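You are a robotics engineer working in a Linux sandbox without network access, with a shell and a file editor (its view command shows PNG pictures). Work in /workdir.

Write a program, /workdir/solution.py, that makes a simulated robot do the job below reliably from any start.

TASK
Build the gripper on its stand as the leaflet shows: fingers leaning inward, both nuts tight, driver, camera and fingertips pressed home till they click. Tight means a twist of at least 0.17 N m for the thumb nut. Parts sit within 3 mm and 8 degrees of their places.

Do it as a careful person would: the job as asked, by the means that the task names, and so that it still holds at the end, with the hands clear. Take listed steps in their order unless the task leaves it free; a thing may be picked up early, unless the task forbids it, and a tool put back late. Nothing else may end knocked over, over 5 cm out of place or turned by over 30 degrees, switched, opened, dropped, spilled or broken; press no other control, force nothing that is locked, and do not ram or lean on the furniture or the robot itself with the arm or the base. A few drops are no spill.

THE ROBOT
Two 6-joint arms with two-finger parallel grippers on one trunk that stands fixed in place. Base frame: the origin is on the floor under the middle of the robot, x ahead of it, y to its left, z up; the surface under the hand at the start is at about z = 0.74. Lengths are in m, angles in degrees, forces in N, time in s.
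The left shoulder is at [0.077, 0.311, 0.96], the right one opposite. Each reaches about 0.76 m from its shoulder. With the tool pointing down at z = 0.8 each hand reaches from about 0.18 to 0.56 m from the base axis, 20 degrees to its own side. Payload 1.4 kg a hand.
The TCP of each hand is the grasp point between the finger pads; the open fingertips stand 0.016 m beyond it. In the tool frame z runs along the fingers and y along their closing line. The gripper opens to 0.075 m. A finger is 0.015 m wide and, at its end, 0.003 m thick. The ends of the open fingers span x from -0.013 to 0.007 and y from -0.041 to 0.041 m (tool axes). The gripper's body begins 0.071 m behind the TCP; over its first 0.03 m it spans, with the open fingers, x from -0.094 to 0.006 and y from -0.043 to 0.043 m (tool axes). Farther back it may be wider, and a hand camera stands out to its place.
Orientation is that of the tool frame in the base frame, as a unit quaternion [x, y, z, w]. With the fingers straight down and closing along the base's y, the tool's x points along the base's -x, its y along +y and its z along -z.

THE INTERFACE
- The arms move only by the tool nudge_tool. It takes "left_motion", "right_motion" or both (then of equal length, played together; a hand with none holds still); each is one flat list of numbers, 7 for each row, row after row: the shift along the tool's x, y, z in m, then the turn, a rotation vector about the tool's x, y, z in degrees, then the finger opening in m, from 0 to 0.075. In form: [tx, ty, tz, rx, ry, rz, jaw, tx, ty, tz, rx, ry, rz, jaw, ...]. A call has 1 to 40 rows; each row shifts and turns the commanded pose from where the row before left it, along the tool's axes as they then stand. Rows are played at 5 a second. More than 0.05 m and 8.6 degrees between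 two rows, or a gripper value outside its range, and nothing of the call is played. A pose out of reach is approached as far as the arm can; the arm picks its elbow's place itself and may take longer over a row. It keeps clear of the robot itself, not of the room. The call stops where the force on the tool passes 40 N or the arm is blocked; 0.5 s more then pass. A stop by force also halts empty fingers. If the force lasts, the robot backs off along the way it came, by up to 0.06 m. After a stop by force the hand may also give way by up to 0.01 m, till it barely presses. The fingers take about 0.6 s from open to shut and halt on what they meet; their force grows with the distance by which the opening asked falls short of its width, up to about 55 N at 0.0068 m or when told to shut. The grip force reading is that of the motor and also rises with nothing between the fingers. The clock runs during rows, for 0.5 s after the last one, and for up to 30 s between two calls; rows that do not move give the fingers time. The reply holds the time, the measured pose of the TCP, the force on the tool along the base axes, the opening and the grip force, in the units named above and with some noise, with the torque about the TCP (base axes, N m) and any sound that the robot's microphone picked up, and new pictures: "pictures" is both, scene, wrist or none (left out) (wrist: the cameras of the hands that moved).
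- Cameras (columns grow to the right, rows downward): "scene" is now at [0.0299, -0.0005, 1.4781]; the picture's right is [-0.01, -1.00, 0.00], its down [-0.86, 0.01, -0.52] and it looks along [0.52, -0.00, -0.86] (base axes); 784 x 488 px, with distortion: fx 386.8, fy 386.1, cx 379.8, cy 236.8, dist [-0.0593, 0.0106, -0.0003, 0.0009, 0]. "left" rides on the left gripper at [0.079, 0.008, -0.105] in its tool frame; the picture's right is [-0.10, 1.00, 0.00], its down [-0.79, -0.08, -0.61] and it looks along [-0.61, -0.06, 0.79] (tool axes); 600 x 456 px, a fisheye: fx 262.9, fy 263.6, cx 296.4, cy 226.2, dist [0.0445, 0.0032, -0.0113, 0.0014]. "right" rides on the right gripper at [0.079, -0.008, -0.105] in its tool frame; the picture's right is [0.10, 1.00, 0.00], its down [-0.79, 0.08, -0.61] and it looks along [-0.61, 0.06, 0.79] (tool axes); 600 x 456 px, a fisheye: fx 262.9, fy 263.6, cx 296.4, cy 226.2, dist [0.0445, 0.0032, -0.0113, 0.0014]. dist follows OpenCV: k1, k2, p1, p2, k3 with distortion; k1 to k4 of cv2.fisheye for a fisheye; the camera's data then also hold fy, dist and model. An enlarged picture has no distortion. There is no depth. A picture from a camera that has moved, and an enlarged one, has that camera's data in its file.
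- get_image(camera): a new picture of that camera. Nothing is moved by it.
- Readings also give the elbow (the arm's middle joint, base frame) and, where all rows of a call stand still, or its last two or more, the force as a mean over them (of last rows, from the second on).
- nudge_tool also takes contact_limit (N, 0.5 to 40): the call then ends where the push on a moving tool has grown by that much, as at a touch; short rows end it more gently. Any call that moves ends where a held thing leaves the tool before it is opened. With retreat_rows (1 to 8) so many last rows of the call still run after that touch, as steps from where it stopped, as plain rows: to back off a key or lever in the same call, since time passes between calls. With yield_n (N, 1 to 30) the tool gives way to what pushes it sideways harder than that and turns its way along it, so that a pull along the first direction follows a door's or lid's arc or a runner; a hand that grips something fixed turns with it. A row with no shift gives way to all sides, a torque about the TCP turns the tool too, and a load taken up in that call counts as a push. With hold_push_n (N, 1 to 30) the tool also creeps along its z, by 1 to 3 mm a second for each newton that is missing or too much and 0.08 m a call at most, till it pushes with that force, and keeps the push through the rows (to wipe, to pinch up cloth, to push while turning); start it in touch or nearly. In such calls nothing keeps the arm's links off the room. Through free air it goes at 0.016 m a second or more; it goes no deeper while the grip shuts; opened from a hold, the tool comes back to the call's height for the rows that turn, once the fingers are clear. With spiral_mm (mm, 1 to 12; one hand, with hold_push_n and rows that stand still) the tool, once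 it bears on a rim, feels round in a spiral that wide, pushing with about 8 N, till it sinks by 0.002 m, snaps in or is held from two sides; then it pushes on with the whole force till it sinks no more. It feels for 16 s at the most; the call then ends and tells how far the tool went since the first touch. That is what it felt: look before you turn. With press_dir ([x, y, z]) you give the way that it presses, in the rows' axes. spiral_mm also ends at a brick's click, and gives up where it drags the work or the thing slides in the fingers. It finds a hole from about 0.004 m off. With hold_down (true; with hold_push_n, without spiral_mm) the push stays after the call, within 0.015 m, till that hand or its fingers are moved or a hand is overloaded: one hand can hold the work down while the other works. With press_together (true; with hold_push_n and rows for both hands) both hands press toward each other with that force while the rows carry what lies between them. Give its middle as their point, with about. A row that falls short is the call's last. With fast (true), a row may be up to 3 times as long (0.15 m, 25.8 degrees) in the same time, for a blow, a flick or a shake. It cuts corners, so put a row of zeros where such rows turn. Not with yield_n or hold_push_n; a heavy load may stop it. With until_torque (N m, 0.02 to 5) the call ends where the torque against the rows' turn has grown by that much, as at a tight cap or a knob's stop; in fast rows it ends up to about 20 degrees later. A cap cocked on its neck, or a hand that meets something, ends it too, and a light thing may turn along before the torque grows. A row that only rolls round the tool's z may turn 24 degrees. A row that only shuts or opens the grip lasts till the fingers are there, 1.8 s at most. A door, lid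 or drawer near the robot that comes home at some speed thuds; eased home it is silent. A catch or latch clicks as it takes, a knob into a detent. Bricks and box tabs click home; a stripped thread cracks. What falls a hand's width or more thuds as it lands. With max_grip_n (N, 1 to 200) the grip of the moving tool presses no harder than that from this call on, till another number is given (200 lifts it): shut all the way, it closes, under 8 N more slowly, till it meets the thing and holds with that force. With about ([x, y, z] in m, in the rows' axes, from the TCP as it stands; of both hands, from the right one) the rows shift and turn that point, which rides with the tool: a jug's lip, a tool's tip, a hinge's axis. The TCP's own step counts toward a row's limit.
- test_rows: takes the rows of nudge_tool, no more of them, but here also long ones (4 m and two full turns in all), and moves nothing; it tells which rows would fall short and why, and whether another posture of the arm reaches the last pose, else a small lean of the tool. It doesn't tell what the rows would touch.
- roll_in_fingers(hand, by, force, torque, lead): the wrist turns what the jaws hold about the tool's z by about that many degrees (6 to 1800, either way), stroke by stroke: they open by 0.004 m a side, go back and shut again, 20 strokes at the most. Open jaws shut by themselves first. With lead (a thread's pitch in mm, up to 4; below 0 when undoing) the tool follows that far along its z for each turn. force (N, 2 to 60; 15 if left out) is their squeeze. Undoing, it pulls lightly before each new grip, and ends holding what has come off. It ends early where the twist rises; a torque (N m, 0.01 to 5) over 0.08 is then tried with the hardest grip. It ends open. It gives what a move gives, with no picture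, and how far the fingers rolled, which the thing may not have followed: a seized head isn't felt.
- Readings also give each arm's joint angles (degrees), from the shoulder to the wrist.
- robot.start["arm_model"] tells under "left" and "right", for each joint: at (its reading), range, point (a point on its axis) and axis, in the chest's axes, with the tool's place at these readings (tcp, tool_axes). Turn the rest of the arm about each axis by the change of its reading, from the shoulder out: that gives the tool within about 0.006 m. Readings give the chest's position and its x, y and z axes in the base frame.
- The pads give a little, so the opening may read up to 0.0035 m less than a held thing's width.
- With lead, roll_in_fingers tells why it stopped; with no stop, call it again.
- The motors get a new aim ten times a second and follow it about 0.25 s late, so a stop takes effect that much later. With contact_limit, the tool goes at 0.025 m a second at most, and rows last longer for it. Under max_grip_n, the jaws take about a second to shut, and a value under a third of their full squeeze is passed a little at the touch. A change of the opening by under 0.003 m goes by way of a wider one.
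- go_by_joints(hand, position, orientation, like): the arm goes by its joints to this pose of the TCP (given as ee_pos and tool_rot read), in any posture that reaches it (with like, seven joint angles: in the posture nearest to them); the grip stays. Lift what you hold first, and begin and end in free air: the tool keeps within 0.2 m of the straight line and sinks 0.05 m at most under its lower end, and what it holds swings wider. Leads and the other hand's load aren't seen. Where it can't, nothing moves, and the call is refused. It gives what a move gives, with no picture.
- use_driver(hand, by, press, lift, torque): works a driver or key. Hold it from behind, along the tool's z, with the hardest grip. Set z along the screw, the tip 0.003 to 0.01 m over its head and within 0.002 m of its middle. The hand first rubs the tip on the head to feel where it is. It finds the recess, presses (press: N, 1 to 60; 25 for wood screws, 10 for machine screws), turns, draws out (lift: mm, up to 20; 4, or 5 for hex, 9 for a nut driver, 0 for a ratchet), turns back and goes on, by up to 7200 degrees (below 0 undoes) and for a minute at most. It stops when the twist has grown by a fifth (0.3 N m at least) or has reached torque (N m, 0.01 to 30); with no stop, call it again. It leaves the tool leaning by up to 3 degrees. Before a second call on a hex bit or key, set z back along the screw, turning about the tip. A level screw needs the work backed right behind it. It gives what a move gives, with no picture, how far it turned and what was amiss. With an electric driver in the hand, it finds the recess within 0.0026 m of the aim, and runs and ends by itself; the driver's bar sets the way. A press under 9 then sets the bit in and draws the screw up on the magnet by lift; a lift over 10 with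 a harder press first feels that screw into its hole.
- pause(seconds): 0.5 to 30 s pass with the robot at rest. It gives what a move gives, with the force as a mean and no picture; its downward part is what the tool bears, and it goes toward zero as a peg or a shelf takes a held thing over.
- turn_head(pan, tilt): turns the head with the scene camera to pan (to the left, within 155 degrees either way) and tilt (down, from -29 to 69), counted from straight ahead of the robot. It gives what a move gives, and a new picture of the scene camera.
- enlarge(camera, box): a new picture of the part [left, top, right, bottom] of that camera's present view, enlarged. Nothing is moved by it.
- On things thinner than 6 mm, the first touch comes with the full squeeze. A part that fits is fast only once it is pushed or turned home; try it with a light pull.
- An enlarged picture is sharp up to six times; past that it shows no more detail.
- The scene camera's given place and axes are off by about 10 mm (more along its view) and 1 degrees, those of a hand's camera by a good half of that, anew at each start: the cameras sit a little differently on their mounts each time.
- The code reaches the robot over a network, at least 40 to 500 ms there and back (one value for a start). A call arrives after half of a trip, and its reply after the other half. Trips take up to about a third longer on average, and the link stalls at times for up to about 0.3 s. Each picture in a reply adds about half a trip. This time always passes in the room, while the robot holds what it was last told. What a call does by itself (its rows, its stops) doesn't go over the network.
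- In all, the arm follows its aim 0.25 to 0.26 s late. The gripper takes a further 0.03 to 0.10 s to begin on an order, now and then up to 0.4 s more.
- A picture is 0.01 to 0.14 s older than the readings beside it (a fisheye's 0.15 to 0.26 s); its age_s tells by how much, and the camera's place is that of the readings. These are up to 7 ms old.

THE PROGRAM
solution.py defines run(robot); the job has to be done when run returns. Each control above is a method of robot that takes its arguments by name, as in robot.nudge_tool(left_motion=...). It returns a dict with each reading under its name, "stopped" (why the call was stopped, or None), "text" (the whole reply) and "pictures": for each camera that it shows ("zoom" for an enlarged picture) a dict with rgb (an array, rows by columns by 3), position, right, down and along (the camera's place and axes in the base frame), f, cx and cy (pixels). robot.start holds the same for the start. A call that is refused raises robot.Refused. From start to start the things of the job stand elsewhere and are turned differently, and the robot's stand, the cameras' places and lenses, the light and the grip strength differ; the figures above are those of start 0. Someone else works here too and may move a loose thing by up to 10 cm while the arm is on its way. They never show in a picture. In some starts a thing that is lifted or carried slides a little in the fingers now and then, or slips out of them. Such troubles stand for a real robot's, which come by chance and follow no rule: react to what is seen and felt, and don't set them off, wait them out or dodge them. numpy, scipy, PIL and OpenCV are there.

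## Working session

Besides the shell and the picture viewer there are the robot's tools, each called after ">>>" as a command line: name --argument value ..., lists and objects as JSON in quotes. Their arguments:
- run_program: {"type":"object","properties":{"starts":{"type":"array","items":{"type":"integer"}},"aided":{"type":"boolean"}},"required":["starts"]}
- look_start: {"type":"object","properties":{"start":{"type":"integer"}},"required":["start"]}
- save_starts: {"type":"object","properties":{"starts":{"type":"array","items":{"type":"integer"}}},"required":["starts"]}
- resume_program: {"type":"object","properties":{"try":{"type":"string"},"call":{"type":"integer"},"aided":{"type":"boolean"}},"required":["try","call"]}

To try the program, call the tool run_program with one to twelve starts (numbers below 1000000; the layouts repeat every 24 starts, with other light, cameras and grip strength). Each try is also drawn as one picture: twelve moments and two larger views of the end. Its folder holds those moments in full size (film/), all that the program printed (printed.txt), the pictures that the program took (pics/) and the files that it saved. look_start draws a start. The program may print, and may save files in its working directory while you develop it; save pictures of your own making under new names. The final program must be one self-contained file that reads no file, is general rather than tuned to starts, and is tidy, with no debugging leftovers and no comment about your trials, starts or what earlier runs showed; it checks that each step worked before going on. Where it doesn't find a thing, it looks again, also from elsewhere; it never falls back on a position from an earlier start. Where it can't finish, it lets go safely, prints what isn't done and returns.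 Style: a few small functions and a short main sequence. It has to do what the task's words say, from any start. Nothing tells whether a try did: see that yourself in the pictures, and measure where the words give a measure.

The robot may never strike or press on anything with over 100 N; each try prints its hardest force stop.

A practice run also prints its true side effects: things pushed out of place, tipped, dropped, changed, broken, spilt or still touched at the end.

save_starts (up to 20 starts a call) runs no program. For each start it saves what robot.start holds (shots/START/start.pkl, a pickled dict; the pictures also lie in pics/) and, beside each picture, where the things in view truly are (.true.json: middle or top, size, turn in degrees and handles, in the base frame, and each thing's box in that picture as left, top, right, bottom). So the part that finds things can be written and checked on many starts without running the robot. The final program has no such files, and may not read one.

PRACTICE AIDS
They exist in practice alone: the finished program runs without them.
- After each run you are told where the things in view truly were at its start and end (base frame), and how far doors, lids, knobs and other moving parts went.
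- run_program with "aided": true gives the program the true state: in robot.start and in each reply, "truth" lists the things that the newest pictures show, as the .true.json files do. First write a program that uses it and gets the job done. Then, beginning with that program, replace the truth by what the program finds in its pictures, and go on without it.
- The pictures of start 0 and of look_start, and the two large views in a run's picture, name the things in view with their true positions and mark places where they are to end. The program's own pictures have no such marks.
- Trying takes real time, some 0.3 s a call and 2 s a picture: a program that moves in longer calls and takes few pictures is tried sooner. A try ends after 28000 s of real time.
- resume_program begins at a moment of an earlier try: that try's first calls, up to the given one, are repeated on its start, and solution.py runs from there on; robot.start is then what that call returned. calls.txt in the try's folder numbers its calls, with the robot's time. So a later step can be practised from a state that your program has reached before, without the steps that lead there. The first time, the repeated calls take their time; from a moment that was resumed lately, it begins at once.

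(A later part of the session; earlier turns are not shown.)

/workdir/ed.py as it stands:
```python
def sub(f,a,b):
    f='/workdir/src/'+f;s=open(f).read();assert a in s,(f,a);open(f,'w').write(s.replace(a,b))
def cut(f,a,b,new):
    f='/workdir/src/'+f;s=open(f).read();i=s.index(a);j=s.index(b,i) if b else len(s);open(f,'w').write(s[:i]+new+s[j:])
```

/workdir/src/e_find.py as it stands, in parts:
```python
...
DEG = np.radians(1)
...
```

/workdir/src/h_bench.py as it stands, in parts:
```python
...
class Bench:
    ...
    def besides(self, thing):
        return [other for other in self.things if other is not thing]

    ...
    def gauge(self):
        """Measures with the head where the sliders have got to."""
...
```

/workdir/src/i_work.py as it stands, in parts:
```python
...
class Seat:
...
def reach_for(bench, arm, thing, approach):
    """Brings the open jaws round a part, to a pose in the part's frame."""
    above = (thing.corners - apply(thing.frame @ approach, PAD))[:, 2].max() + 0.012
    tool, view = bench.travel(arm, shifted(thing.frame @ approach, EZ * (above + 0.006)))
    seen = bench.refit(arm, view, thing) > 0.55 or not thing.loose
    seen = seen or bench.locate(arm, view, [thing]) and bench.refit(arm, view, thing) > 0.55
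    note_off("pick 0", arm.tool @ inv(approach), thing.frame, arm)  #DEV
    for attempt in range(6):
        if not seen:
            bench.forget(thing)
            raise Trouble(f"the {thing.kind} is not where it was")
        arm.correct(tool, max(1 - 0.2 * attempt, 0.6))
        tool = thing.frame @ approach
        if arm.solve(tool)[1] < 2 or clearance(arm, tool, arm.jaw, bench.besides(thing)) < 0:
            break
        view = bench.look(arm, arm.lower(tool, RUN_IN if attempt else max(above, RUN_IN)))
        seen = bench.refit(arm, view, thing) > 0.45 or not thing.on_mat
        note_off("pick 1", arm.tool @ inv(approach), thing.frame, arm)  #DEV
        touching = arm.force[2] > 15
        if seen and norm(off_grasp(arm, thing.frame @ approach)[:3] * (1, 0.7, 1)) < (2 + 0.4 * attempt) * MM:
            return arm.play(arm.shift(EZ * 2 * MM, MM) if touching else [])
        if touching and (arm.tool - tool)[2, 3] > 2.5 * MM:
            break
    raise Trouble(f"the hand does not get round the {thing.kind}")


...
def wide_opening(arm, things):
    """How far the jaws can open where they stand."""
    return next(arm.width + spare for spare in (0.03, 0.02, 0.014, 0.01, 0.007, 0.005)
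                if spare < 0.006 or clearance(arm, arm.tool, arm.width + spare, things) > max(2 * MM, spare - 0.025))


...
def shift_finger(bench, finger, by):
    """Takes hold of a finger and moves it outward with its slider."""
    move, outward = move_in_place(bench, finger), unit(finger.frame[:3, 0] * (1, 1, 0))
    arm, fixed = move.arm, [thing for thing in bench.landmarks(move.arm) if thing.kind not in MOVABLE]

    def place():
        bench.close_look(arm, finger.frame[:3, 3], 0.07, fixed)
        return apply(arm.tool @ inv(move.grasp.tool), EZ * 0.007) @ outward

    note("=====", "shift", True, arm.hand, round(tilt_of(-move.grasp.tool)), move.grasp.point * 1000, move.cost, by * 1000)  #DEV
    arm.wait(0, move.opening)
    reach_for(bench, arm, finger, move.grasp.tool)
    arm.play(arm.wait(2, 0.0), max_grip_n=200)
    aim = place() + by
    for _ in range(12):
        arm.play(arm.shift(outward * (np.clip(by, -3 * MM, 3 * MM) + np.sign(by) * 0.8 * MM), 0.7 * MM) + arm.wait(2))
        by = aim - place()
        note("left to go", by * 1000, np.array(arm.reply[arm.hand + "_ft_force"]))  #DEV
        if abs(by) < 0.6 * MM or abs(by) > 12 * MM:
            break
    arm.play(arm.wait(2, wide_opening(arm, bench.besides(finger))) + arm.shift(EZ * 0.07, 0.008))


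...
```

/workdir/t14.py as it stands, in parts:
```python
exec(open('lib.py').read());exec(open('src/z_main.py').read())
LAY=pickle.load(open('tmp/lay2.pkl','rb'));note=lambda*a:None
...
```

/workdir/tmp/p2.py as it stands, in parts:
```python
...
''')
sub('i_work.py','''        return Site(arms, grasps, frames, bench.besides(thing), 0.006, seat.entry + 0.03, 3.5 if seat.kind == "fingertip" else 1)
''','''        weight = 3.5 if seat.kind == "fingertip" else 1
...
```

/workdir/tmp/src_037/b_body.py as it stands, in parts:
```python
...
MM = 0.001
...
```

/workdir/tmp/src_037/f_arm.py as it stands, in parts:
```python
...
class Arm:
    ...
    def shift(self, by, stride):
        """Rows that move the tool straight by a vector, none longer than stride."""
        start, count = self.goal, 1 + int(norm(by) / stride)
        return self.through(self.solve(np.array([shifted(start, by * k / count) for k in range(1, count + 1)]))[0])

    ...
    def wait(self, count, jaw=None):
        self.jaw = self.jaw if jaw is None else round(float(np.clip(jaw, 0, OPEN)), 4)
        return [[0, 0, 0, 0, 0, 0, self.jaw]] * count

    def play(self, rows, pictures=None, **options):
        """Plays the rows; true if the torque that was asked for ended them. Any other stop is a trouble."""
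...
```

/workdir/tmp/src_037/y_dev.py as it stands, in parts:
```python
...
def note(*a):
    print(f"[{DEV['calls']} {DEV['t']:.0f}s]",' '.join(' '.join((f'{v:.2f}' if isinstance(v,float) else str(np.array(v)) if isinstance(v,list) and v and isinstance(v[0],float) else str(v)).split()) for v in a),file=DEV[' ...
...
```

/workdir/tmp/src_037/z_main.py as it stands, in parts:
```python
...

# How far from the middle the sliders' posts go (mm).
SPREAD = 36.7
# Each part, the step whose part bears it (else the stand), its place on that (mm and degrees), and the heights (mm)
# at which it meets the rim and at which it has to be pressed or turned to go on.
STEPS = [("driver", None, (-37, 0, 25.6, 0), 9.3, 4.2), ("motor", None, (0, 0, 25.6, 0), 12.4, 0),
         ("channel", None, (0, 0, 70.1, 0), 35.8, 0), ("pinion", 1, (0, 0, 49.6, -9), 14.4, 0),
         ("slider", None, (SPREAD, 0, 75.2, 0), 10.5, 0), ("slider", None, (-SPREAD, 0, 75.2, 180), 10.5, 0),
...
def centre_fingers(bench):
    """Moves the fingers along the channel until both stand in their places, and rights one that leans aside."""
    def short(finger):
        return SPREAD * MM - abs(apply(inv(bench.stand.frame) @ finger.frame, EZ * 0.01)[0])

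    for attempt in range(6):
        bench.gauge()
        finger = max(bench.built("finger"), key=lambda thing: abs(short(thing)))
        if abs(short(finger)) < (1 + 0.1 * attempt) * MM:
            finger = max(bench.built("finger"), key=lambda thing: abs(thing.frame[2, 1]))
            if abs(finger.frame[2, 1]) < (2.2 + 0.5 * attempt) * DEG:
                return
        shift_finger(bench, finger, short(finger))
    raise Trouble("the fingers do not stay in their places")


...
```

View /workdir/tmp/end037.png

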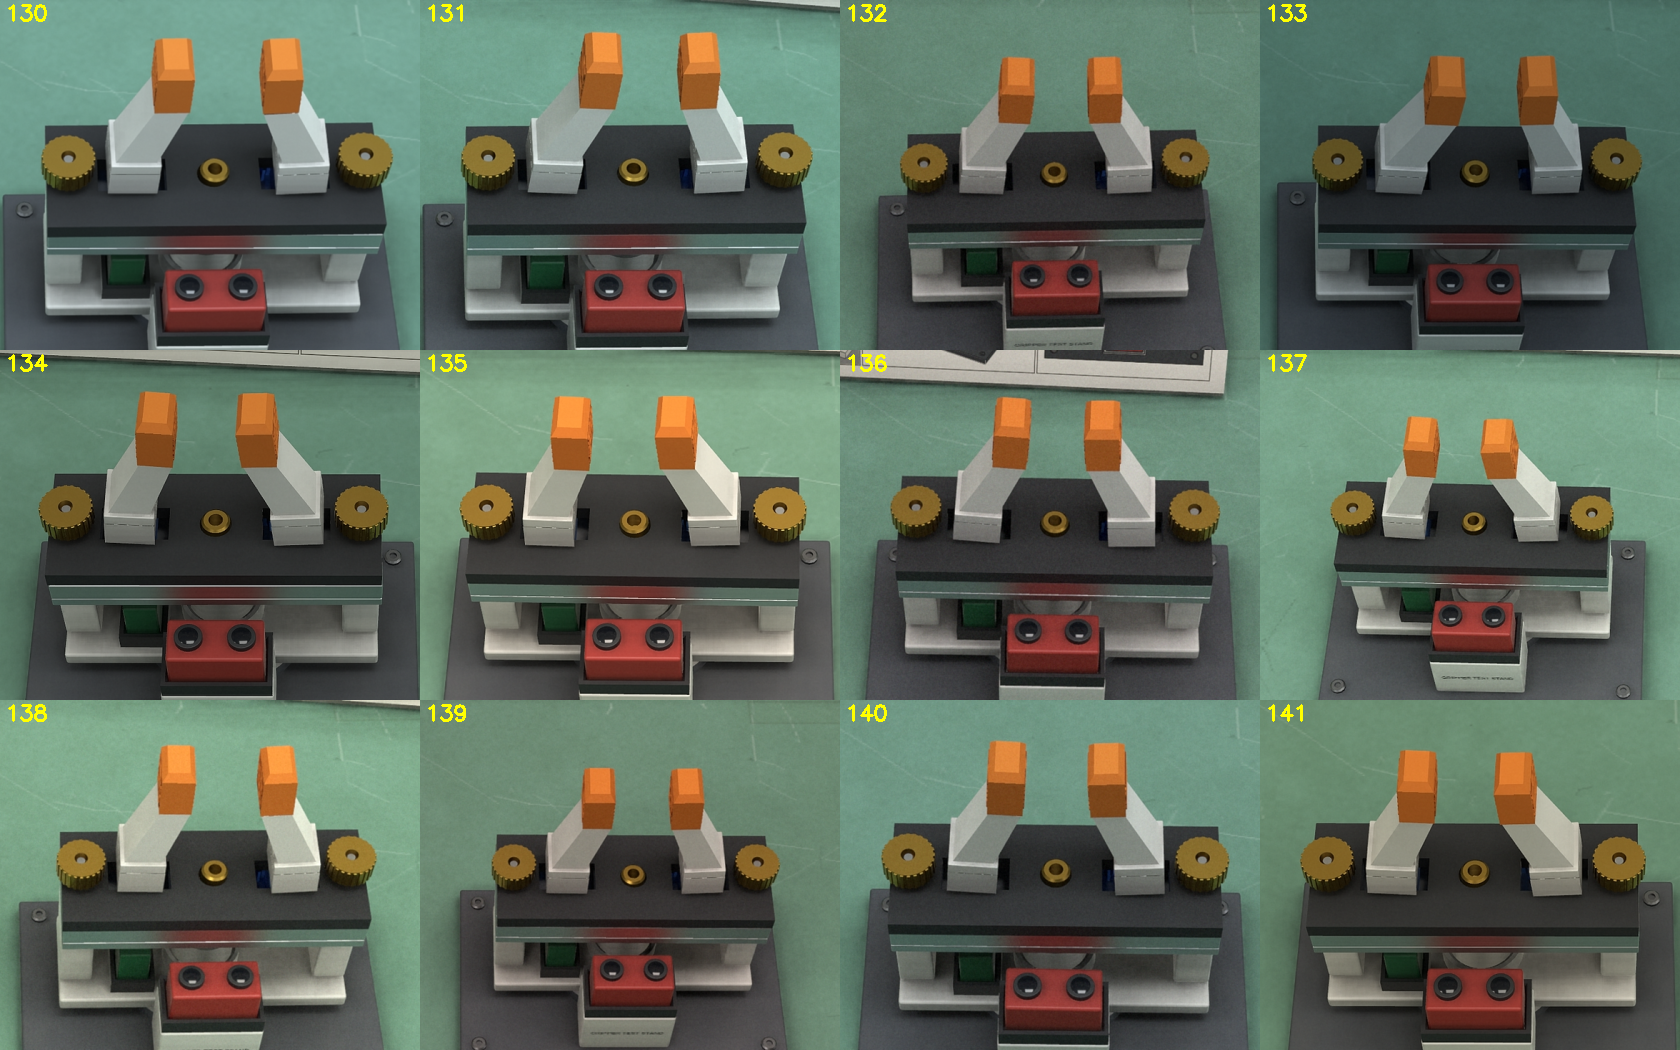

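```bash
cd /workdir && for d in runs/032_* runs/033_*; do echo "== $d $(ls $d/ck_14* 2>/dev/null | xargs -n1 basename)"; n=$(ls $d/ck_14* 2>/dev/null | sed 's/.*ck_14_//;s/.pkl//'); [ -n "$n" ] && awk -v n=$n '{c=substr($1,2)+0} c>n && (/gauge|riders|===== shift|left to go/)' $d/out.txt | sed 's/^\[[0-9]* [0-9]*s\] *//' | awk '/^gauge/{printf "g[%s %s %s %s %s %s %s] ",$4,$5,$6,$7,$8,$9,$10;next} /^riders/{sub(/.*true/,"true");print;next} /^=====/{printf "   SHIFT %s:",$NF;next} /^left/{printf " %s",$4}' | cut -c1-230; done
```

```text
== runs/032_start76 
== runs/032_start87 
== runs/032_start88 
== runs/032_start97 
== runs/032_start98 
== runs/032_start99 
== runs/033_start100 ck_14_564.pkl
g[[1.93 0.55 0.02] [ 0.19 -3.95 0.05]] g[[ 1.62 -0.39 0.01] [-0.07 -0.21 -0.29]] true fr-33.9 fr+32.5 fp-26.2 fp+22.6 sr+19.8
   SHIFT -1.72: -1.71 -1.60 -1.52 -1.02 0.41g[[-0.37 1.09 0.04] [ 0.05 -3.89 0.03]] g[[ 1.4 -0.65 0.02] [ 0.05 -2.75] true fr-32.3 fr+30.6 fp-23.1 fp+20.7 sr-19.6 sr+17.2
   SHIFT -1.26: -1.22 -1.20 -0.26g[[-0.41 1.08 0.04] [ 0.09 -3.92 0.03]] g[[ 0.35 -0.64 0.03] [ 0.26 -3.99] true fr-30.9 fr+30.6 fp-21.0 fp+20.7 sr-18.1 sr+17.2
== runs/033_start101 ck_14_664.pkl
g[[ 0.62 -0.72 -0. ] [ 0.11] g[[ 0.3 -0.24 0.01] [-0.05 -3.95 -0.08]] true fr-30.7 fr+31.3 fp-20.7 fp+21.3 sr+18.3
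== runs/033_start102 
== runs/033_start103 ck_14_636.pkl
g[[0.47 0.68 0.03] [ 0.03 -4.06 -0.47]] g[[ 0.69 -0.53 0.02] [-0.09 -2.16 -0.78]] true fr-32.0 fr+31.0 fp-23.0 fp+21.0 sr-18.0 sr+18.0
== runs/033_start104 ck_14_657.pkl
g[[-0.05 -0.1 0.01] [-0.05 -4.05 -1.02] ] g[[-0.91 -0.9 0.03] [ 0.09 -3.93 -0.03]] true fr-30.0 fr+31.0 fp-20.0 fp+20.0 sr+18.0
   SHIFT 1.11: 0.61 -1.00 -1.16 -1.12 -0.76 -0.72 -0.14g[[-0.06 -0.1 0.01] [-0.06 -4.06 -1.02] ] g[[ 0.42 -0.73 0.03] [ 0.15 -3.95] true fr-30.7 fr+31.3 fp-20.7 fp+20.3 sr+18.3
== runs/033_start105 ck_14_604.pkl
g[[-0.04 -0.48 -0. ] [ 0.16 -2.83] g[[ 0.48 -0.18 0.01] [-0.34 -0.58 0.29]] true fr-33.0 fr+32.0 fp-24.0 fp+22.0 sr+18.0
== runs/033_start106 ck_14_653.pkl
g[[ 0.45 -1.13 -0.01] [ 0.34 -4.18] g[[-0.51 -0.17 0.01] [-0.45 -0.59 -0.67] ] true fr-32.0 fr+31.0 fp-24.0 fp+21.0 sr+18.0
== runs/033_start107 ck_14_793.pkl
g[[ 0.65 -0.27 0. ] [ 0.3] g[[ 0.12 -0.26 0.02] [-0.13 -1.07 -1.04]] true fr-31.3 fr+31.7 fp-23.3 fp+21.7 sr-17.3 sr+18.7
== runs/033_start108 ck_14_675.pkl
g[[1.47 0.51 0.02] [ 0.08 -3.96 -0.6] g[[ 3.19 -0.88 0.03] [-0.14 -0.31 0.35]] true fr-35.7 fr+32.3 fp-27.7 fp+22.3 sr+19.3
   SHIFT -3.18: -2.34 -2.38 -1.14 -0.51g[[1.48 0.52 0.02] [ 0.08 -4.04 -0.63]] g[[ 0.07 -0.68 0.02] [ 0.74 -3.86] true fr-31.0 fr+32.0 fp-21.0 fp+22.0 sr+19.0
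   SHIFT -1.27: -1.16 -1.11 1.51 1.62 1.59 1.64 1.61 1.47 1.15 0.84 0.48g[[-0.34 0.77 0.03] [-0.13 -1.95 -0.16] ] g[[ 0.11 -0.71 0.03] [ 0.73 -3.92] true fr-30.7 fr+31.3 fp-20.7 fp+22.3 sr+17.3
== runs/033_start109 ck_14_606.pkl
g[[0.15 0.02 0.01] [ 0.35 -4.15 -0.08]] g[[ 1.77 -0.01 0.01] [-0.47 -0.21 -0.11]] true fr-34.0 fr+31.0 fp-26.0 fp+21.0 sr+18.0
   SHIFT -1.76: -1.73 -1.64 -1.28 -0.87 0.41g[[0.2 0.06 0.01] [ 0.37 -4.12 -0.09]] g[[-0.45 -0.14 0.01] [-0.39 -3.83 -0.25] ] true fr-30.0 fr+31.0 fp-20.0 fp+21.0 sr+18.0
== runs/033_start110 ck_14_625.pkl
g[[2.57 0.45 0.02] [-0.13 -4.15 -0.63] ] g[[ 0.6 -0.35 0.02] [-0.21 -3.76 -0.83]] true fr-31.0 fr+33.0 fp-21.0 fp+23.0 sr-18.0 sr+20.0
   SHIFT -2.35: 0.16g[[0.24 0.59 0.03] [-0.13 -4.11 -0.69] ] g[[ 0.58 -0.35 0.02] [-0.17 -3.84 -0.75]] true fr-31.0 fr+31.0 fp-21.0 fp+21.0 sr-18.0 sr+18.0
== runs/033_start111 ck_14_620.pkl
g[[0.95 1. 0.03] [-0.03 -4.03 -0.7 ]] g[[ 2.18 -0.27 0.02] [ 0.17 -4.17] true fr-32.7 fr+32.3 fp-22.7 fp+21.3 sr-19.7 sr+19.3
   SHIFT -1.96: -1.19 0.68 0.69 0.74 0.73 0.71 -0.33g[[0.93 0.97 0.03] [-0.08 -4.14 -0.72] ] g[[ 0.5 -0.79 0.03] [ 0.2 -3.15] true fr-32.0 fr+32.0 fp-22.0 fp+21.0 sr-18.0 sr+19.0basename: missing operand
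Try 'basename --help' for more information.
basename: missing operand
Try 'basename --help' for more information.
basename: missing operand
Try 'basename --help' for more information.
basename: missing operand
Try 'basename --help' for more information.
basename: missing operand
Try 'basename --help' for more information.
basename: missing operand
Try 'basename --help' for more information.
basename: missing operand
Try 'basename --help' for more information.
```

```bash
cd /workdir && python - <<'E'
import glob,re,numpy as np
for d in sorted(glob.glob('runs/03[123]_*')):
    out=[];g=[];last=''
    for l in open(d+'/out.txt'):
        b=l.split('] ',1)[-1]
        if b.startswith('====='): last=b.split()[1]
        if b.lstrip().startswith('gauge'): g.append(float(re.findall(r'-?\d+\.\d*',b)[2]))
        if b.startswith('riders'):
            k=last[:2]+last[-1]
            item=(k,' '.join(f'{v:+.1f}' for v in g))
            if k in('slr','cor','fir','fip') and (not out or out[-1]!=item):
                if not(out and out[-1][0]==k and len(g)==len(out[-1][1].split()) and max(abs(a-float(c)) for a,c in zip(g,out[-1][1].split()))<.3): out.append(item)
            g=[]
    print(d[5:].replace('_start','/'),' | '.join(f'{k} {v}' for k,v in out))
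E
grep -n -B3 -A22 "===== shift" runs/033_start108/out.txt | grep -v "fix \|refit\|seat\|held" | cut -c1-170 | head -50
```

```text
031/72 slr +0.1 | slr +0.1 -0.1 | cor +0.0 +0.1 | fir +5.2 +0.1 | fir -0.1 +0.1 | fir -0.1 +8.2 | fir -0.0 +1.9 | fip +0.7 +1.9 | fip +0.6 +2.5
031/84 slr +0.1 | slr +0.1 -0.3 | cor +0.1 -0.2 | fir +6.1 -0.1 | fir -0.1 -0.1 | fir -0.1 +5.9 | fir -0.1 +0.7 | fip +0.8 +0.7 | fip +0.8 +1.7
031/85 slr -0.3 | slr -0.5 -1.4 | cor -0.5 -1.5 | fir -8.0 -1.5 | fir -0.9 -1.5 | fir -0.9 +5.0 | fir -0.9 -1.2 | fip -0.1 -1.2 | fip -0.2 -0.8
031/86 slr -0.4 | slr -0.9 | slr -0.9 -2.2 | cor -0.6 -2.4 | fir -0.6 -2.4 | fir +4.2 -2.4 | fir -1.2 -2.4 | fir -1.3 +5.5 | fir -1.3 -0.9 | fip -0.4 -0.9 | fip -0.4 -0.0
031/87 slr -0.2 | slr -0.3 +0.5 | cor -0.0 +0.3 | fir +4.7 +0.2 | fir -0.3 +0.2 | fir -0.3 -8.4 | fir -0.3 +0.1 | fip +0.4 +0.1 | fip +0.5 +1.8 | fip +0.5 +2.2 | fip +0.7 +2.6 | fip +1.1 +3.3 | fip +1.7 +3.7 | fip +2.1 +4.1 | fip +3.4 +5.7 | fip +3.5 +5.0 | fip +3.4 +5.8 | fip +3.6 +6.2 | fip +3.6 +5.8 | fip +3.6 +6.2 | fip +3.6 +5.8 | fip +3.6 +6.3 | fip +3.7 +5.6 | fip +3.7 +6.1 | fip +4.0 +5.9 | fip +4.5 +5.9 | fip +4.8 +6.0 | fip +4.9 +5.6 | fip +4.8 +6.0
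031/88 slr -0.9 | slr -0.9 -1.5 | cor -0.8 -1.6 | fir -5.6 -2.1 | fir -0.2 -2.1 | fir -0.3 -8.2 | fir -0.3 -2.8 | fip +2.9 -1.1 | fip +7.6 -1.1 | fip +4.1 -1.1 | fip +7.2 -1.1 | fip +7.8 +5.9 | fip +8.9 +5.9
031/90 slr -0.7 | slr -0.7 -1.2 | cor -0.7 -1.2 | fir +6.6 -1.5 | fir -1.3 -1.5 | fir -1.3 +8.1 | fir -1.3 +0.2 | fip +0.1 +0.2 | fip -0.1 +1.8
031/91 slr -0.1 | slr -0.2 -0.7 | cor -0.3 -0.4 | fir +6.1 -1.0 | fir -0.5 -1.0 | fir -0.5 +5.8 | fir -0.5 -0.5 | fip +0.5 -0.5 | fip +0.1 -0.5
031/93 slr -0.7 | slr -0.7 -0.8 | cor -0.8 -0.8 | fir +4.5 -0.9 | fir -0.5 -0.9 | fir -0.5 +5.1 | fir -0.5 -1.1 | fip +0.2 -1.2 | fip -0.1 -0.1
031/94 slr +1.5 | slr +1.4 +1.6 | cor +1.6 +1.5 | fir +7.4 +1.6 | fir +1.3 +1.6 | fir +1.3 +7.0 | fir +1.3 +1.9 | fip +1.0 +1.9 | fip +0.6 +1.9 | fip +0.9 +2.6
031/95 slr +0.2 | slr +0.1 +0.4 | cor -0.3 +0.6 | fir +5.2 +0.5 | fir -1.1 +0.5 | fir -1.1 +6.2 | fir -1.1 +0.5 | fip -0.0 +0.5 | fip +0.0 +2.0
031/96 slr +0.1 | slr +0.2 +0.6 | cor +0.2 +0.6 | fir +3.8 +0.7 | fir -1.2 +0.7 | fir -1.2 +7.9 | fir -1.2 +0.6 | fip -0.7 +0.6 | fip -0.6 +1.2
032/76 slr -0.4 | slr -0.5 +0.0 | cor -0.1 -0.2 | cor -0.5 +0.0 | fir +4.9 -0.1 | fir -0.7 -0.1 | fir -0.7 -4.9 | fir -0.7 +0.6 | fip +0.4 +0.6 | fip +0.2 +0.9
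032/87 slr +0.5 | slr +0.4 +1.7 | cor +0.8 +1.5 | fir +5.4 +1.6 | fir +0.3 +1.6 | fir +0.3 -6.1 | fir +0.4 +2.1 | fip +0.8 +2.1 | fip +0.9 +3.1
032/88 slr -0.2 | slr -0.3 -0.1 | cor -0.2 +0.0 | fir +5.4 -0.0 | fir -0.3 -0.0 | fir -0.3 -6.1 | fir -0.3 -0.9 | fip +0.7 -0.8 | fip +0.3 +0.1
032/97 slr +0.2 | slr +0.2 +0.2 | cor +0.2 +0.3 | fir +6.2 +0.3 | fir -0.1 +0.3 | fir -0.1 +6.4 | fir -0.1 +1.3 | fip +0.8 +1.4 | fip +0.7 +2.0
032/98 slr -0.1 | slr -0.5 | slr -0.5 +0.7 | cor -0.1 +0.6 | fir -2.4 +0.0 | fir -0.1 +0.0 | fir -0.1 -6.7 | fir -0.1 -1.3 | fip +0.9 -1.2 | fip +0.4 -0.7
032/99 slr -1.3 | slr -1.3 -1.9 | cor -1.4 -1.7 | cor -1.1 -2.0 | fir -0.6 -2.1 | fir -0.3 +5.8 | fir -0.3 +0.1 | fip +1.5 -0.0 | fip +1.3 +0.5
033/100 slr +1.4 | slr +1.4 +0.9 | cor +1.5 +1.0 | fir +7.1 +1.0 | fir +1.5 +1.0 | fir +1.6 +6.3 | fir +1.6 +0.3 | fip +2.2 +0.4 | fip +1.9 +1.7
033/101 slr -0.0 | slr -0.0 +1.4 | cor -0.1 +1.5 | cor +0.3 +1.0 | fir +0.3 +1.1 | fir +0.4 +5.7 | fir +0.4 -0.1 | fip +1.2 -0.1 | fip +0.8 +0.5
033/102 slr +0.4 | slr -2.0 | slr -2.0 -1.0 | cor -2.0 -0.9
033/103 slr +0.1 | slr +0.4 +0.6 | cor +0.4 +0.5 | cor +0.0 +0.8 | fir +0.2 +0.7 | fir +0.0 +5.3 | fir +0.0 -0.2 | fip +0.8 -0.2 | fip +0.5 +0.6
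033/104 slr -0.3 | slr -0.3 -0.5 | cor -0.2 -0.6 | fir -6.3 -0.6 | fir -0.8 -0.6 | fir -0.7 +4.1 | fir -0.7 -1.4 | fip +0.2 -1.3 | fip -0.0 -0.9
033/105 slr -0.6 | slr -0.6 -0.0 | cor -0.3 -0.3 | fir -0.8 -0.2 | fir -0.5 +6.0 | fir -0.5 +0.3 | fip +0.1 +0.2 | fip +0.0 +0.6
033/106 slr -0.3 | slr -0.2 +0.4 | cor -0.4 +0.5 | fir -0.7 -0.5 | fir -0.6 +4.5 | fir -0.6 -1.5 | fip +0.7 -1.5 | fip +0.5 -0.5
033/107 slr -0.6 | slr -0.6 -0.8 | cor -0.5 -0.7 | cor -0.2 -1.1 | fir +6.7 -1.9 | fir -0.2 -1.9 | fir -0.1 +4.5 | fir -0.2 -1.2 | fip +1.0 -1.1 | fip +0.8 +0.1
033/108 slr +0.1 | slr +0.3 +1.4 | cor +0.3 +1.5 | fir +0.4 +1.5 | fir +0.4 -7.9 | fir +0.4 +3.0 | fip +1.6 +3.0
033/109 slr +0.1 | slr +0.2 +0.2 | cor +0.1 +0.5 | cor -0.3 +0.8 | fir +6.1 +0.7 | fir -0.8 +0.7 | fir -0.8 +7.3 | fir -0.8 +0.9 | fip +0.4 +0.9 | fip +0.1 +1.9
033/110 slr -0.8 | slr -0.8 -0.9 | cor -0.7 -1.0 | fir -4.3 +0.1 | fir +1.4 +0.1 | fir +1.4 +7.5 | fir +1.5 +0.8 | fip +2.7 +0.9 | fip +2.5 +0.6
033/111 slr +0.7 | slr +0.7 +0.8 | cor +0.4 +1.1 | fir +5.9 +1.1 | fir +0.8 +1.1 | fir +0.8 -5.0 | fir +0.8 +1.3 | fip +1.2 +1.3 | fip +1.0 +2.2
806-[677 1947s] gauge 0.78 137.80 [1.47 0.51 0.02] [ 0.08 -3.96 -0.6 ]
807-[677 1947s] gauge 0.77 129.45 [ 3.19 -0.88 0.03] [-0.14 -0.31 0.35]
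808-[677 1947s] riders 240 0.83 fr-35.7 fr+32.3 fp-27.6 fp+22.1 sr-20.9 sr+19.9 true fr-35.7 fr+32.3 fp-27.7 fp+22.3 sr+19.3
809:[677 1947s] ===== shift True right 38 [-6. 0. 42.] 1.69 -3.18
812-[678 1966s] pick 0 [-2.07 3.94 52.96] [0.08 0.51 1.35] lag [-0.2 -0. 0.1 -0.5 -0.6 0.3] b 42 F [5.8 1.6 2.3] q 0.77
815-[679 1970s] pick 1 [1.45 0.97 3.13] [ 0.35 -0.58 -1.07] lag [-0.2 0.3 -0.2 -0.3 -0.4 0.3] b 56 F [2. 0.5 1.2] q 0.76
818-[680 1974s] pick 1 [ 0.58 -0.2 1.39] [ 0.04 -0.4 -0.43] lag [-0.2 0.3 -0.2 -0.1 -0.6 0.3] b 54 F [-7.4 -3.9 -0.4] q 0.79
821-[684 1980s] left to go -2.34 [1.8 2.2 3.1]
823-[686 1983s] left to go -2.38 [7.4 3.9 2.7]
825-[688 1986s] left to go -1.14 [7.3 3.9 2.9]
827-[690 1988s] left to go -0.51 [7.1 4.4 2.3]
828-[694 2001s] gauge 0.79 141.60 [1.48 0.52 0.02] [ 0.08 -4.04 -0.63]
829-[694 2001s] gauge 0.86 162.55 [ 0.07 -0.68 0.02] [ 0.74 -3.86 0.19]
830-[694 2001s] riders 249 0.83 fr-31.0 fr+32.3 fp-20.7 fp+22.0 sr-18.5 sr+20.0 true fr-31.0 fr+32.0 fp-21.0 fp+22.0 sr+19.0
831:[694 2001s] ===== shift True right 26 [-2. 0. 32.] 1.03 -1.27
834-[695 2015s] pick 0 [-3.13 2.41 50.18] [0.16 0.82 0.68] lag [-0.2 -0.1 -0.2 -0.4 -0.4 0.5] b 40 F [7.4 2.9 3. ] q 0.83
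837-[696 2021s] pick 1 [1.96 0.91 4.71] [ 0.46 -0.64 -0. ] lag [-0.1 0.1 0.1 -0.5 -0.7 0.3] b 51 F [2.3 0.1 1.2] q 0.82
840-[697 2024s] pick 1 [1.66 0.73 1.99] [ 0.1 -0.57 -0.19] lag [-0.2 0.1 0.3 -0.5 -0.7 0.6] b 52 F [-1.2 -0.3 3. ] q 0.80
843-[698 2028s] pick 1 [ 0.25 -0.49 1.08] [-0.26 -0.08 0.39] lag [-0.3 0.4 0. -0.4 -0.3 0.4] b 51 F [ 0.4 -0.5 2.6] q 0.82
846-[702 2033s] left to go -1.16 [-8.9 -4.8 1.9]
848-[704 2036s] left to go -1.11 [-8.3 -5.3 2.7]
850-[706 2039s] left to go 1.51 [-8.1 -4.9 1. ]
852-[708 2042s] left to go 1.62 [5.6 2. 8.2]
```

```bash
cd /workdir && cat > tmp/p3.py <<'E'
exec(open('ed.py').read())
sub('z_main.py','''# How far from the middle the sliders' posts go (mm).
SPREAD = 36.7
''','''# How far from the middle the sliders' posts go in, and where they end (mm): the fingers sag inward within their
# play, so the posts have to end a little farther out for sliders and fingertips alike to be near their places.
SPREAD, END_SPREAD = 35.3, 36.9
''')
sub('z_main.py','(0, 0, 49.6, -9)','(0, 0, 49.6, -1.5)')
sub('z_main.py','return SPREAD * MM - abs','return END_SPREAD * MM - abs')
sub('z_main.py','''    for attempt in range(6):
        bench.gauge()''','''    for attempt in range(10):
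        bench.gauge()''')
sub('z_main.py','< (1 + 0.1 * attempt) * MM','< (0.45 + 0.04 * attempt) * MM')
sub('z_main.py','< (2.2 + 0.5 * attempt) * DEG','< (1.8 + 0.3 * attempt) * DEG')
cut('i_work.py','''    aim = place() + by
''','''    arm.play(arm.wait(2, wide_opening(arm, bench.besides(finger)))''','''    aim, way, allowance = place() + by, np.sign(by), abs(by) + 0.02
    while allowance > 0 and 0.2 * MM < way * by < 12 * MM:
        step = np.clip(0.7 * abs(by), 0.45 * MM, 3 * MM)
        arm.play(arm.shift(outward * way * step, 0.7 * MM) + arm.wait(2))
        by, allowance = aim - place(), allowance - step
        note("left to go", by * 1000, np.array(arm.reply[arm.hand + "_ft_force"]))  #DEV
''')
E
cat ed.py; python tmp/p3.py; grep -n -A22 "^def shift_finger" src/i_work.py | cut -c1-140; ./mk.sh; df -h /workdir | tail -1
```

```text
def sub(f,a,b):
    f='/workdir/src/'+f;s=open(f).read();assert a in s,(f,a);open(f,'w').write(s.replace(a,b))
def cut(f,a,b,new):
    f='/workdir/src/'+f;s=open(f).read();i=s.index(a);j=s.index(b,i) if b else len(s);open(f,'w').write(s[:i]+new+s[j:])
371:def shift_finger(bench, finger, by):
372-    """Takes hold of a finger and moves it outward with its slider."""
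373-    move, outward = move_in_place(bench, finger), unit(finger.frame[:3, 0] * (1, 1, 0))
374-    arm, fixed = move.arm, [thing for thing in bench.landmarks(move.arm) if thing.kind not in MOVABLE]
375-
376-    def place():
377-        bench.close_look(arm, finger.frame[:3, 3], 0.07, fixed)
378-        return apply(arm.tool @ inv(move.grasp.tool), EZ * 0.007) @ outward
379-
380-    note("=====", "shift", True, arm.hand, round(tilt_of(-move.grasp.tool)), move.grasp.point * 1000, move.cost, by * 1000)  #DEV
381-    arm.wait(0, move.opening)
382-    reach_for(bench, arm, finger, move.grasp.tool)
383-    arm.play(arm.wait(2, 0.0), max_grip_n=200)
384-    aim, way, allowance = place() + by, np.sign(by), abs(by) + 0.02
385-    while allowance > 0 and 0.2 * MM < way * by < 12 * MM:
386-        step = np.clip(0.7 * abs(by), 0.45 * MM, 3 * MM)
387-        arm.play(arm.shift(outward * way * step, 0.7 * MM) + arm.wait(2))
388-        by, allowance = aim - place(), allowance - step
389-        note("left to go", by * 1000, np.array(arm.reply[arm.hand + "_ft_force"]))  #DEV
390-    arm.play(arm.wait(2, wide_opening(arm, bench.besides(finger))) + arm.shift(EZ * 0.07, 0.008))
391-
392-
393-# ---------------------------------------------------------------- turning the nuts
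2266 solution.py
/dev/vda        252G   19G   63G  24% /
```

>>> run_program --starts '[142,143,144,145,146,147,148,149]' --aided true

```text
start 142: the program ran to its end; ended at 1917 s after 587 calls; force stops 0; side effects: none; picture: runs/038_start142/film.png
truly, at the start (base frame, m): gear motor middle [0.365, -0.12, 0.772], turned 166.0 degrees; guide channel middle [0.397, 0.36, 0.748], turned 6.0 degrees; pinion middle [0.561, 0.122, 0.751], turned -134.0 degrees; slotted cover middle [0.471, -0.422, 0.744], turned -88.0 degrees; toothed slider middle [0.609, 0.06, 0.757], turned -171.0 degrees; gripper finger middle [0.592, -0.011, 0.774], turned 174.0 degrees; toothed slider middle [0.435, 0.117, 0.757], turned -105.0 degrees; gripper finger middle [0.548, -0.208, 0.774], turned -103.0 degrees; motor driver middle [0.461, -0.188, 0.756], turned -56.0 degrees; thumb nut middle [0.267, 0.063, 0.747], turned -116.0 degrees; rubber fingertip middle [0.354, -0.403, 0.753], turned 28.0 degrees; thumb nut middle [0.653, -0.029, 0.747], turned 19.0 degrees; rubber fingertip middle [0.287, -0.174, 0.753], turned 154.0 degrees; palm camera middle [0.629, 0.121, 0.754], turned 175.0 degrees
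truly, at the end (base frame, m): gear motor middle [0.485, -0.05, 0.798], turned 165.0 degrees; guide channel middle [0.485, -0.05, 0.818], turned -90.0 degrees; pinion middle [0.485, -0.05, 0.826], turned -98.0 degrees; slotted cover middle [0.485, -0.049, 0.83], turned 90.0 degrees; gripper finger middle [0.486, -0.019, 0.87], turned 89.0 degrees; toothed slider middle [0.485, -0.068, 0.833], turned -90.0 degrees; gripper finger middle [0.486, -0.081, 0.87], turned -91.0 degrees; motor driver middle [0.485, -0.013, 0.783], turned 90.0 degrees; thumb nut middle [0.485, -0.116, 0.841], turned 81.0 degrees; rubber fingertip middle [0.486, -0.071, 0.903], turned 89.0 degrees; thumb nut middle [0.485, 0.016, 0.841], turned -100.0 degrees; rubber fingertip middle [0.485, -0.029, 0.904], turned 89.0 degrees; palm camera middle [0.439, -0.05, 0.799], turned 90.0 degrees
trouble: the pinion is not where it was
trouble: the cover slipped out of the fingers
The gripper is built.

start 143: the program ran to its end; ended at 1879 s after 605 calls; force stops 0; side effects: none; picture: runs/038_start143/film.png
truly, at the start (base frame, m): gear motor middle [0.281, 0.066, 0.772], turned -90.0 degrees; guide channel middle [0.413, 0.311, 0.748], turned -135.0 degrees; pinion middle [0.57, 0.209, 0.751], turned 30.0 degrees; slotted cover middle [0.378, -0.295, 0.744], turned -95.0 degrees; toothed slider middle [0.575, 0.011, 0.757], turned 167.0 degrees; gripper finger middle [0.472, -0.142, 0.774], turned 155.0 degrees; toothed slider middle [0.283, 0.467, 0.757], turned 33.0 degrees; gripper finger middle [0.546, -0.098, 0.774], turned 14.0 degrees; motor driver middle [0.461, 0.174, 0.756], turned 172.0 degrees; thumb nut middle [0.259, -0.051, 0.747], turned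 -81.0 degrees; rubber fingertip middle [0.554, -0.198, 0.753], turned 41.0 degrees; thumb nut middle [0.505, 0.006, 0.747], turned -146.0 degrees; rubber fingertip middle [0.53, -0.405, 0.753], turned -161.0 degrees; palm camera middle [0.271, 0.145, 0.754], turned -129.0 degrees
truly, at the end (base frame, m): gear motor middle [0.435, 0.0, 0.798], turned -30.0 degrees; guide channel middle [0.435, 0.0, 0.818], turned 90.0 degrees; pinion middle [0.435, 0.0, 0.826], turned 11.0 degrees; slotted cover middle [0.435, 0.0, 0.83], turned -90.0 degrees; gripper finger middle [0.435, -0.031, 0.87], turned -90.0 degrees; toothed slider middle [0.436, -0.018, 0.833], turned -90.0 degrees; gripper finger middle [0.436, 0.032, 0.87], turned 89.0 degrees; motor driver middle [0.435, 0.037, 0.783], turned 90.0 degrees; thumb nut middle [0.435, -0.066, 0.841], turned -113.0 degrees; rubber fingertip middle [0.436, 0.023, 0.903], turned 89.0 degrees; thumb nut middle [0.435, 0.066, 0.841], turned 103.0 degrees; rubber fingertip middle [0.436, -0.02, 0.903], turned -91.0 degrees; palm camera middle [0.389, 0.0, 0.799], turned -90.0 degrees
trouble: the fingertip is not where it was
The gripper is built.

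start 144: the program ran to its end; ended at 2232 s after 687 calls; force stops 0; side effects: none; picture: runs/038_start144/film.png
truly, at the start (base frame, m): gear motor middle [0.664, 0.273, 0.772], turned 158.0 degrees; guide channel middle [0.423, 0.511, 0.748], turned -128.0 degrees; pinion middle [0.714, 0.276, 0.751], turned 86.0 degrees; slotted cover middle [0.408, -0.27, 0.744], turned -122.0 degrees; toothed slider middle [0.416, -0.042, 0.757], turned -105.0 degrees; gripper finger middle [0.626, 0.002, 0.774], turned -11.0 degrees; toothed slider middle [0.414, 0.276, 0.757], turned -69.0 degrees; gripper finger middle [0.548, -0.194, 0.774], turned 81.0 degrees; motor driver middle [0.778, 0.337, 0.756], turned -62.0 degrees; thumb nut middle [0.305, -0.227, 0.747], turned -98.0 degrees; rubber fingertip middle [0.325, -0.055, 0.753], turned -108.0 degrees; thumb nut middle [0.354, 0.17, 0.747], turned 103.0 degrees; rubber fingertip middle [0.474, -0.152, 0.753], turned -136.0 degrees; palm camera middle [0.613, 0.176, 0.754], turned 26.0 degrees
truly, at the end (base frame, m): gear motor middle [0.535, 0.05, 0.798], turned 99.0 degrees; guide channel middle [0.535, 0.05, 0.818], turned 90.0 degrees; pinion middle [0.535, 0.05, 0.826], turned 44.0 degrees; slotted cover middle [0.534, 0.05, 0.83], turned -90.0 degrees; toothed slider middle [0.535, 0.069, 0.833], turned 89.0 degrees; gripper finger middle [0.536, 0.019, 0.87], turned -90.0 degrees; toothed slider middle [0.535, 0.032, 0.833], turned -90.0 degrees; gripper finger middle [0.535, 0.082, 0.87], turned 89.0 degrees; motor driver middle [0.535, 0.087, 0.783], turned -90.0 degrees; thumb nut middle [0.535, 0.116, 0.841], turned -121.0 degrees; rubber fingertip middle [0.535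, 0.071, 0.903], turned -91.0 degrees; thumb nut middle [0.535, -0.016, 0.841], turned 49.0 degrees; rubber fingertip middle [0.536, 0.029, 0.903], turned -91.0 degrees; palm camera middle [0.489, 0.05, 0.799], turned 90.0 degrees
trouble: the channel does not go into its seat
trouble: the channel slipped out of the fingers
The gripper is built.

start 145: the program ran to its end; ended at 1838 s after 579 calls; force stops 0; side effects: none; picture: runs/038_start145/film.png
truly, at the start (base frame, m): gear motor middle [0.283, -0.109, 0.772], turned 78.0 degrees; guide channel middle [0.357, 0.362, 0.748], turned -84.0 degrees; pinion middle [0.464, 0.331, 0.751], turned 48.0 degrees; slotted cover middle [0.412, -0.341, 0.744], turned 61.0 degrees; toothed slider middle [0.682, 0.269, 0.757], turned 47.0 degrees; gripper finger middle [0.686, -0.333, 0.774], turned -10.0 degrees; toothed slider middle [0.515, 0.388, 0.757], turned 180.0 degrees; gripper finger middle [0.357, -0.224, 0.774], turned -143.0 degrees; motor driver middle [0.455, 0.182, 0.756], turned -112.0 degrees; thumb nut middle [0.611, -0.337, 0.747], turned -82.0 degrees; rubber fingertip middle [0.454, 0.126, 0.753], turned 155.0 degrees; thumb nut middle [0.35, -0.149, 0.747], turned 140.0 degrees; rubber fingertip middle [0.442, -0.224, 0.753], turned -178.0 degrees; palm camera middle [0.4, 0.174, 0.754], turned 80.0 degrees; leaflet middle [0.67, -0.065, 0.873], turned -91.0 degrees
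truly, at the end (base frame, m): gear motor middle [0.485, -0.05, 0.798], turned 43.0 degrees; guide channel middle [0.485, -0.05, 0.818], turned 90.0 degrees; pinion middle [0.485, -0.05, 0.826], turned -27.0 degrees; slotted cover middle [0.485, -0.05, 0.83], turned 90.0 degrees; gripper finger middle [0.486, -0.019, 0.87], turned 89.0 degrees; toothed slider middle [0.485, -0.069, 0.833], turned -91.0 degrees; gripper finger middle [0.485, -0.082, 0.87], turned -91.0 degrees; motor driver middle [0.485, -0.013, 0.783], turned 90.0 degrees; thumb nut middle [0.485, 0.016, 0.841], turned -56.0 degrees; rubber fingertip middle [0.486, -0.029, 0.903], turned 88.0 degrees; thumb nut middle [0.485, -0.116, 0.841], turned -68.0 degrees; rubber fingertip middle [0.486, -0.071, 0.903], turned 88.0 degrees; palm camera middle [0.439, -0.05, 0.799], turned 90.0 degrees
trouble: the arm fell short of its way
The gripper is built.

start 146: the program ran to its end; ended at 2226 s after 754 calls; force stops 0; side effects: none; picture: runs/038_start146/film.png
truly, at the start (base frame, m): gear motor middle [0.519, 0.202, 0.772], turned 170.0 degrees; guide channel middle [0.311, 0.321, 0.748], turned 92.0 degrees; pinion middle [0.332, -0.038, 0.751], turned 96.0 degrees; slotted cover middle [0.341, -0.331, 0.744], turned -157.0 degrees; toothed slider middle [0.439, 0.163, 0.757], turned -2.0 degrees; gripper finger middle [0.36, -0.162, 0.774], turned -119.0 degrees; toothed slider middle [0.489, 0.426, 0.757], turned 137.0 degrees; gripper finger middle [0.384, -0.458, 0.774], turned 160.0 degrees; motor driver middle [0.568, 0.137, 0.756], turned -145.0 degrees; thumb nut middle [0.383, 0.022, 0.747], turned -120.0 degrees; rubber fingertip middle [0.503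, -0.23, 0.753], turned 109.0 degrees; thumb nut middle [0.464, -0.186, 0.747], turned -163.0 degrees; rubber fingertip middle [0.491, -0.331, 0.753], turned -54.0 degrees; palm camera middle [0.608, 0.262, 0.754], turned -154.0 degrees
truly, at the end (base frame, m): gear motor middle [0.485, 0.0, 0.798], turned 110.0 degrees; guide channel middle [0.485, 0.001, 0.818], turned 90.0 degrees; pinion middle [0.486, 0.0, 0.826], turned 154.0 degrees; slotted cover middle [0.485, 0.001, 0.83], turned -90.0 degrees; toothed slider middle [0.485, -0.018, 0.833], turned -91.0 degrees; gripper finger middle [0.486, 0.031, 0.87], turned 89.0 degrees; gripper finger middle [0.486, -0.031, 0.87], turned -91.0 degrees; motor driver middle [0.485, 0.037, 0.783], turned -90.0 degrees; thumb nut middle [0.485, -0.066, 0.841], turned -178.0 degrees; rubber fingertip middle [0.486, -0.02, 0.903], turned 88.0 degrees; thumb nut middle [0.485, 0.066, 0.841], turned -162.0 degrees; rubber fingertip middle [0.486, 0.021, 0.903], turned -92.0 degrees; palm camera middle [0.439, 0.0, 0.799], turned -90.0 degrees
trouble: the channel does not go into its seat
The gripper is built.

start 147: the program ran to its end; ended at 1845 s after 677 calls; force stops 0; side effects: none; picture: runs/038_start147/film.png
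truly, at the start (base frame, m): gear motor middle [0.606, 0.062, 0.772], turned -32.0 degrees; guide channel middle [0.358, 0.287, 0.748], turned 128.0 degrees; pinion middle [0.588, -0.254, 0.751], turned 10.0 degrees; slotted cover middle [0.314, -0.319, 0.744], turned 70.0 degrees; toothed slider middle [0.483, 0.087, 0.757], turned -76.0 degrees; gripper finger middle [0.412, -0.392, 0.774], turned -149.0 degrees; toothed slider middle [0.49, 0.368, 0.757], turned -171.0 degrees; gripper finger middle [0.404, -0.247, 0.774], turned -37.0 degrees; motor driver middle [0.343, 0.151, 0.756], turned -64.0 degrees; thumb nut middle [0.369, 0.063, 0.747], turned -175.0 degrees; rubber fingertip middle [0.382, -0.063, 0.753], turned 163.0 degrees; thumb nut middle [0.504, -0.343, 0.747], turned 64.0 degrees; rubber fingertip middle [0.347, -0.468, 0.753], turned 94.0 degrees; palm camera middle [0.501, 0.207, 0.754], turned 147.0 degrees
truly, at the end (base frame, m): gear motor middle [0.485, -0.1, 0.798], turned -73.0 degrees; guide channel middle [0.485, -0.1, 0.818], turned 90.0 degrees; pinion middle [0.485, -0.1, 0.826], turned 5.0 degrees; slotted cover middle [0.485, -0.1, 0.83], turned -90.0 degrees; toothed slider middle [0.485, -0.118, 0.833], turned -91.0 degrees; gripper finger middle [0.485, -0.131, 0.87], turned -91.0 degrees; gripper finger middle [0.486, -0.069, 0.87], turned 89.0 degrees; motor driver middle [0.485, -0.063, 0.783], turned -90.0 degrees; thumb nut middle [0.485, -0.034, 0.841], turned -154.0 degrees; rubber fingertip middle [0.485, -0.121, 0.903], turned 89.0 degrees; thumb nut middle [0.485, -0.166, 0.841], turned 39.0 degrees; rubber fingertip middle [0.486, -0.08, 0.903], turned 89.0 degrees; palm camera middle [0.439, -0.1, 0.799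], turned 90.0 degrees
The gripper is built.

start 148: the program ran to its end; ended at 1944 s after 566 calls; force stops 0; side effects: none; picture: runs/038_start148/film.png
truly, at the start (base frame, m): gear motor middle [0.358, 0.201, 0.772], turned 129.0 degrees; guide channel middle [0.16, 0.492, 0.748], turned -92.0 degrees; pinion middle [0.255, 0.725, 0.751], turned -59.0 degrees; slotted cover middle [0.519, 0.088, 0.744], turned 173.0 degrees; toothed slider middle [0.247, 0.403, 0.757], turned -45.0 degrees; gripper finger middle [0.298, 0.346, 0.774], turned -106.0 degrees; toothed slider middle [0.316, 0.601, 0.757], turned 25.0 degrees; gripper finger middle [0.541, 0.448, 0.774], turned 35.0 degrees; motor driver middle [0.433, 0.246, 0.756], turned -29.0 degrees; rubber fingertip middle [0.281, 0.25, 0.753], turned 68.0 degrees; thumb nut middle [0.551, 0.264, 0.747], turned -150.0 degrees; rubber fingertip middle [0.541, 0.384, 0.753], turned 57.0 degrees; palm camera middle [0.115, 0.626, 0.754], turned 25.0 degrees
truly, at the end (base frame, m): gear motor middle [0.414, 0.413, 0.798], turned 80.0 degrees; guide channel middle [0.414, 0.414, 0.818], turned -45.0 degrees; pinion middle [0.414, 0.414, 0.826], turned 126.0 degrees; slotted cover middle [0.414, 0.413, 0.83], turned 135.0 degrees; toothed slider middle [0.402, 0.427, 0.833], turned 135.0 degrees; gripper finger middle [0.437, 0.392, 0.87], turned -45.0 degrees; toothed slider middle [0.427, 0.401, 0.833], turned -45.0 degrees; gripper finger middle [0.392, 0.437, 0.87], turned 135.0 degrees; motor driver middle [0.387, 0.44, 0.783], turned -45.0 degrees; thumb nut middle [0.46, 0.367, 0.841], turned 89.0 degrees; rubber fingertip middle [0.398, 0.431, 0.904], turned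 -46.0 degrees; thumb nut middle [0.367, 0.46, 0.841], turned 166.0 degrees; rubber fingertip middle [0.429, 0.399, 0.903], turned -45.0 degrees; palm camera middle [0.381, 0.381, 0.799], turned -46.0 degrees
The gripper is built.

start 149: the program ran to its end; ended at 1850 s after 556 calls; force stops 0; side effects: none; picture: runs/038_start149/film.png
truly, at the start (base frame, m): gear motor middle [0.63, 0.209, 0.772], turned -32.0 degrees; guide channel middle [0.35, 0.177, 0.748], turned 63.0 degrees; pinion middle [0.519, 0.13, 0.751], turned -3.0 degrees; slotted cover middle [0.329, -0.403, 0.744], turned -116.0 degrees; toothed slider middle [0.254, -0.025, 0.757], turned -13.0 degrees; gripper finger middle [0.446, -0.412, 0.774], turned 132.0 degrees; toothed slider middle [0.427, 0.356, 0.757], turned -80.0 degrees; gripper finger middle [0.542, -0.154, 0.774], turned 31.0 degrees; motor driver middle [0.557, -0.219, 0.756], turned 85.0 degrees; thumb nut middle [0.392, -0.517, 0.747], turned -48.0 degrees; rubber fingertip middle [0.402, 0.034, 0.753], turned 33.0 degrees; thumb nut middle [0.316, 0.055, 0.747], turned 137.0 degrees; rubber fingertip middle [0.533, -0.305, 0.753], turned 17.0 degrees; palm camera middle [0.537, -0.069, 0.754], turned -144.0 degrees; leaflet middle [0.715, -0.16, 0.873], turned -93.0 degrees
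truly, at the end (base frame, m): gear motor middle [0.435, -0.1, 0.798], turned -79.0 degrees; guide channel middle [0.435, -0.1, 0.818], turned 90.0 degrees; pinion middle [0.435, -0.1, 0.826], turned -99.0 degrees; slotted cover middle [0.435, -0.1, 0.83], turned -90.0 degrees; toothed slider middle [0.435, -0.118, 0.833], turned -91.0 degrees; gripper finger middle [0.435, -0.132, 0.87], turned -92.0 degrees; gripper finger middle [0.435, -0.069, 0.87], turned 89.0 degrees; motor driver middle [0.435, -0.063, 0.783], turned -90.0 degrees; thumb nut middle [0.435, -0.034, 0.841], turned 45.0 degrees; rubber fingertip middle [0.435, -0.078, 0.903], turned 88.0 degrees; thumb nut middle [0.435, -0.166, 0.841], turned 18.0 degrees; rubber fingertip middle [0.436, -0.123, 0.904], turned 88.0 degrees; palm camera middle [0.389, -0.1, 0.799], turned -90.0 degrees
The gripper is built.
```

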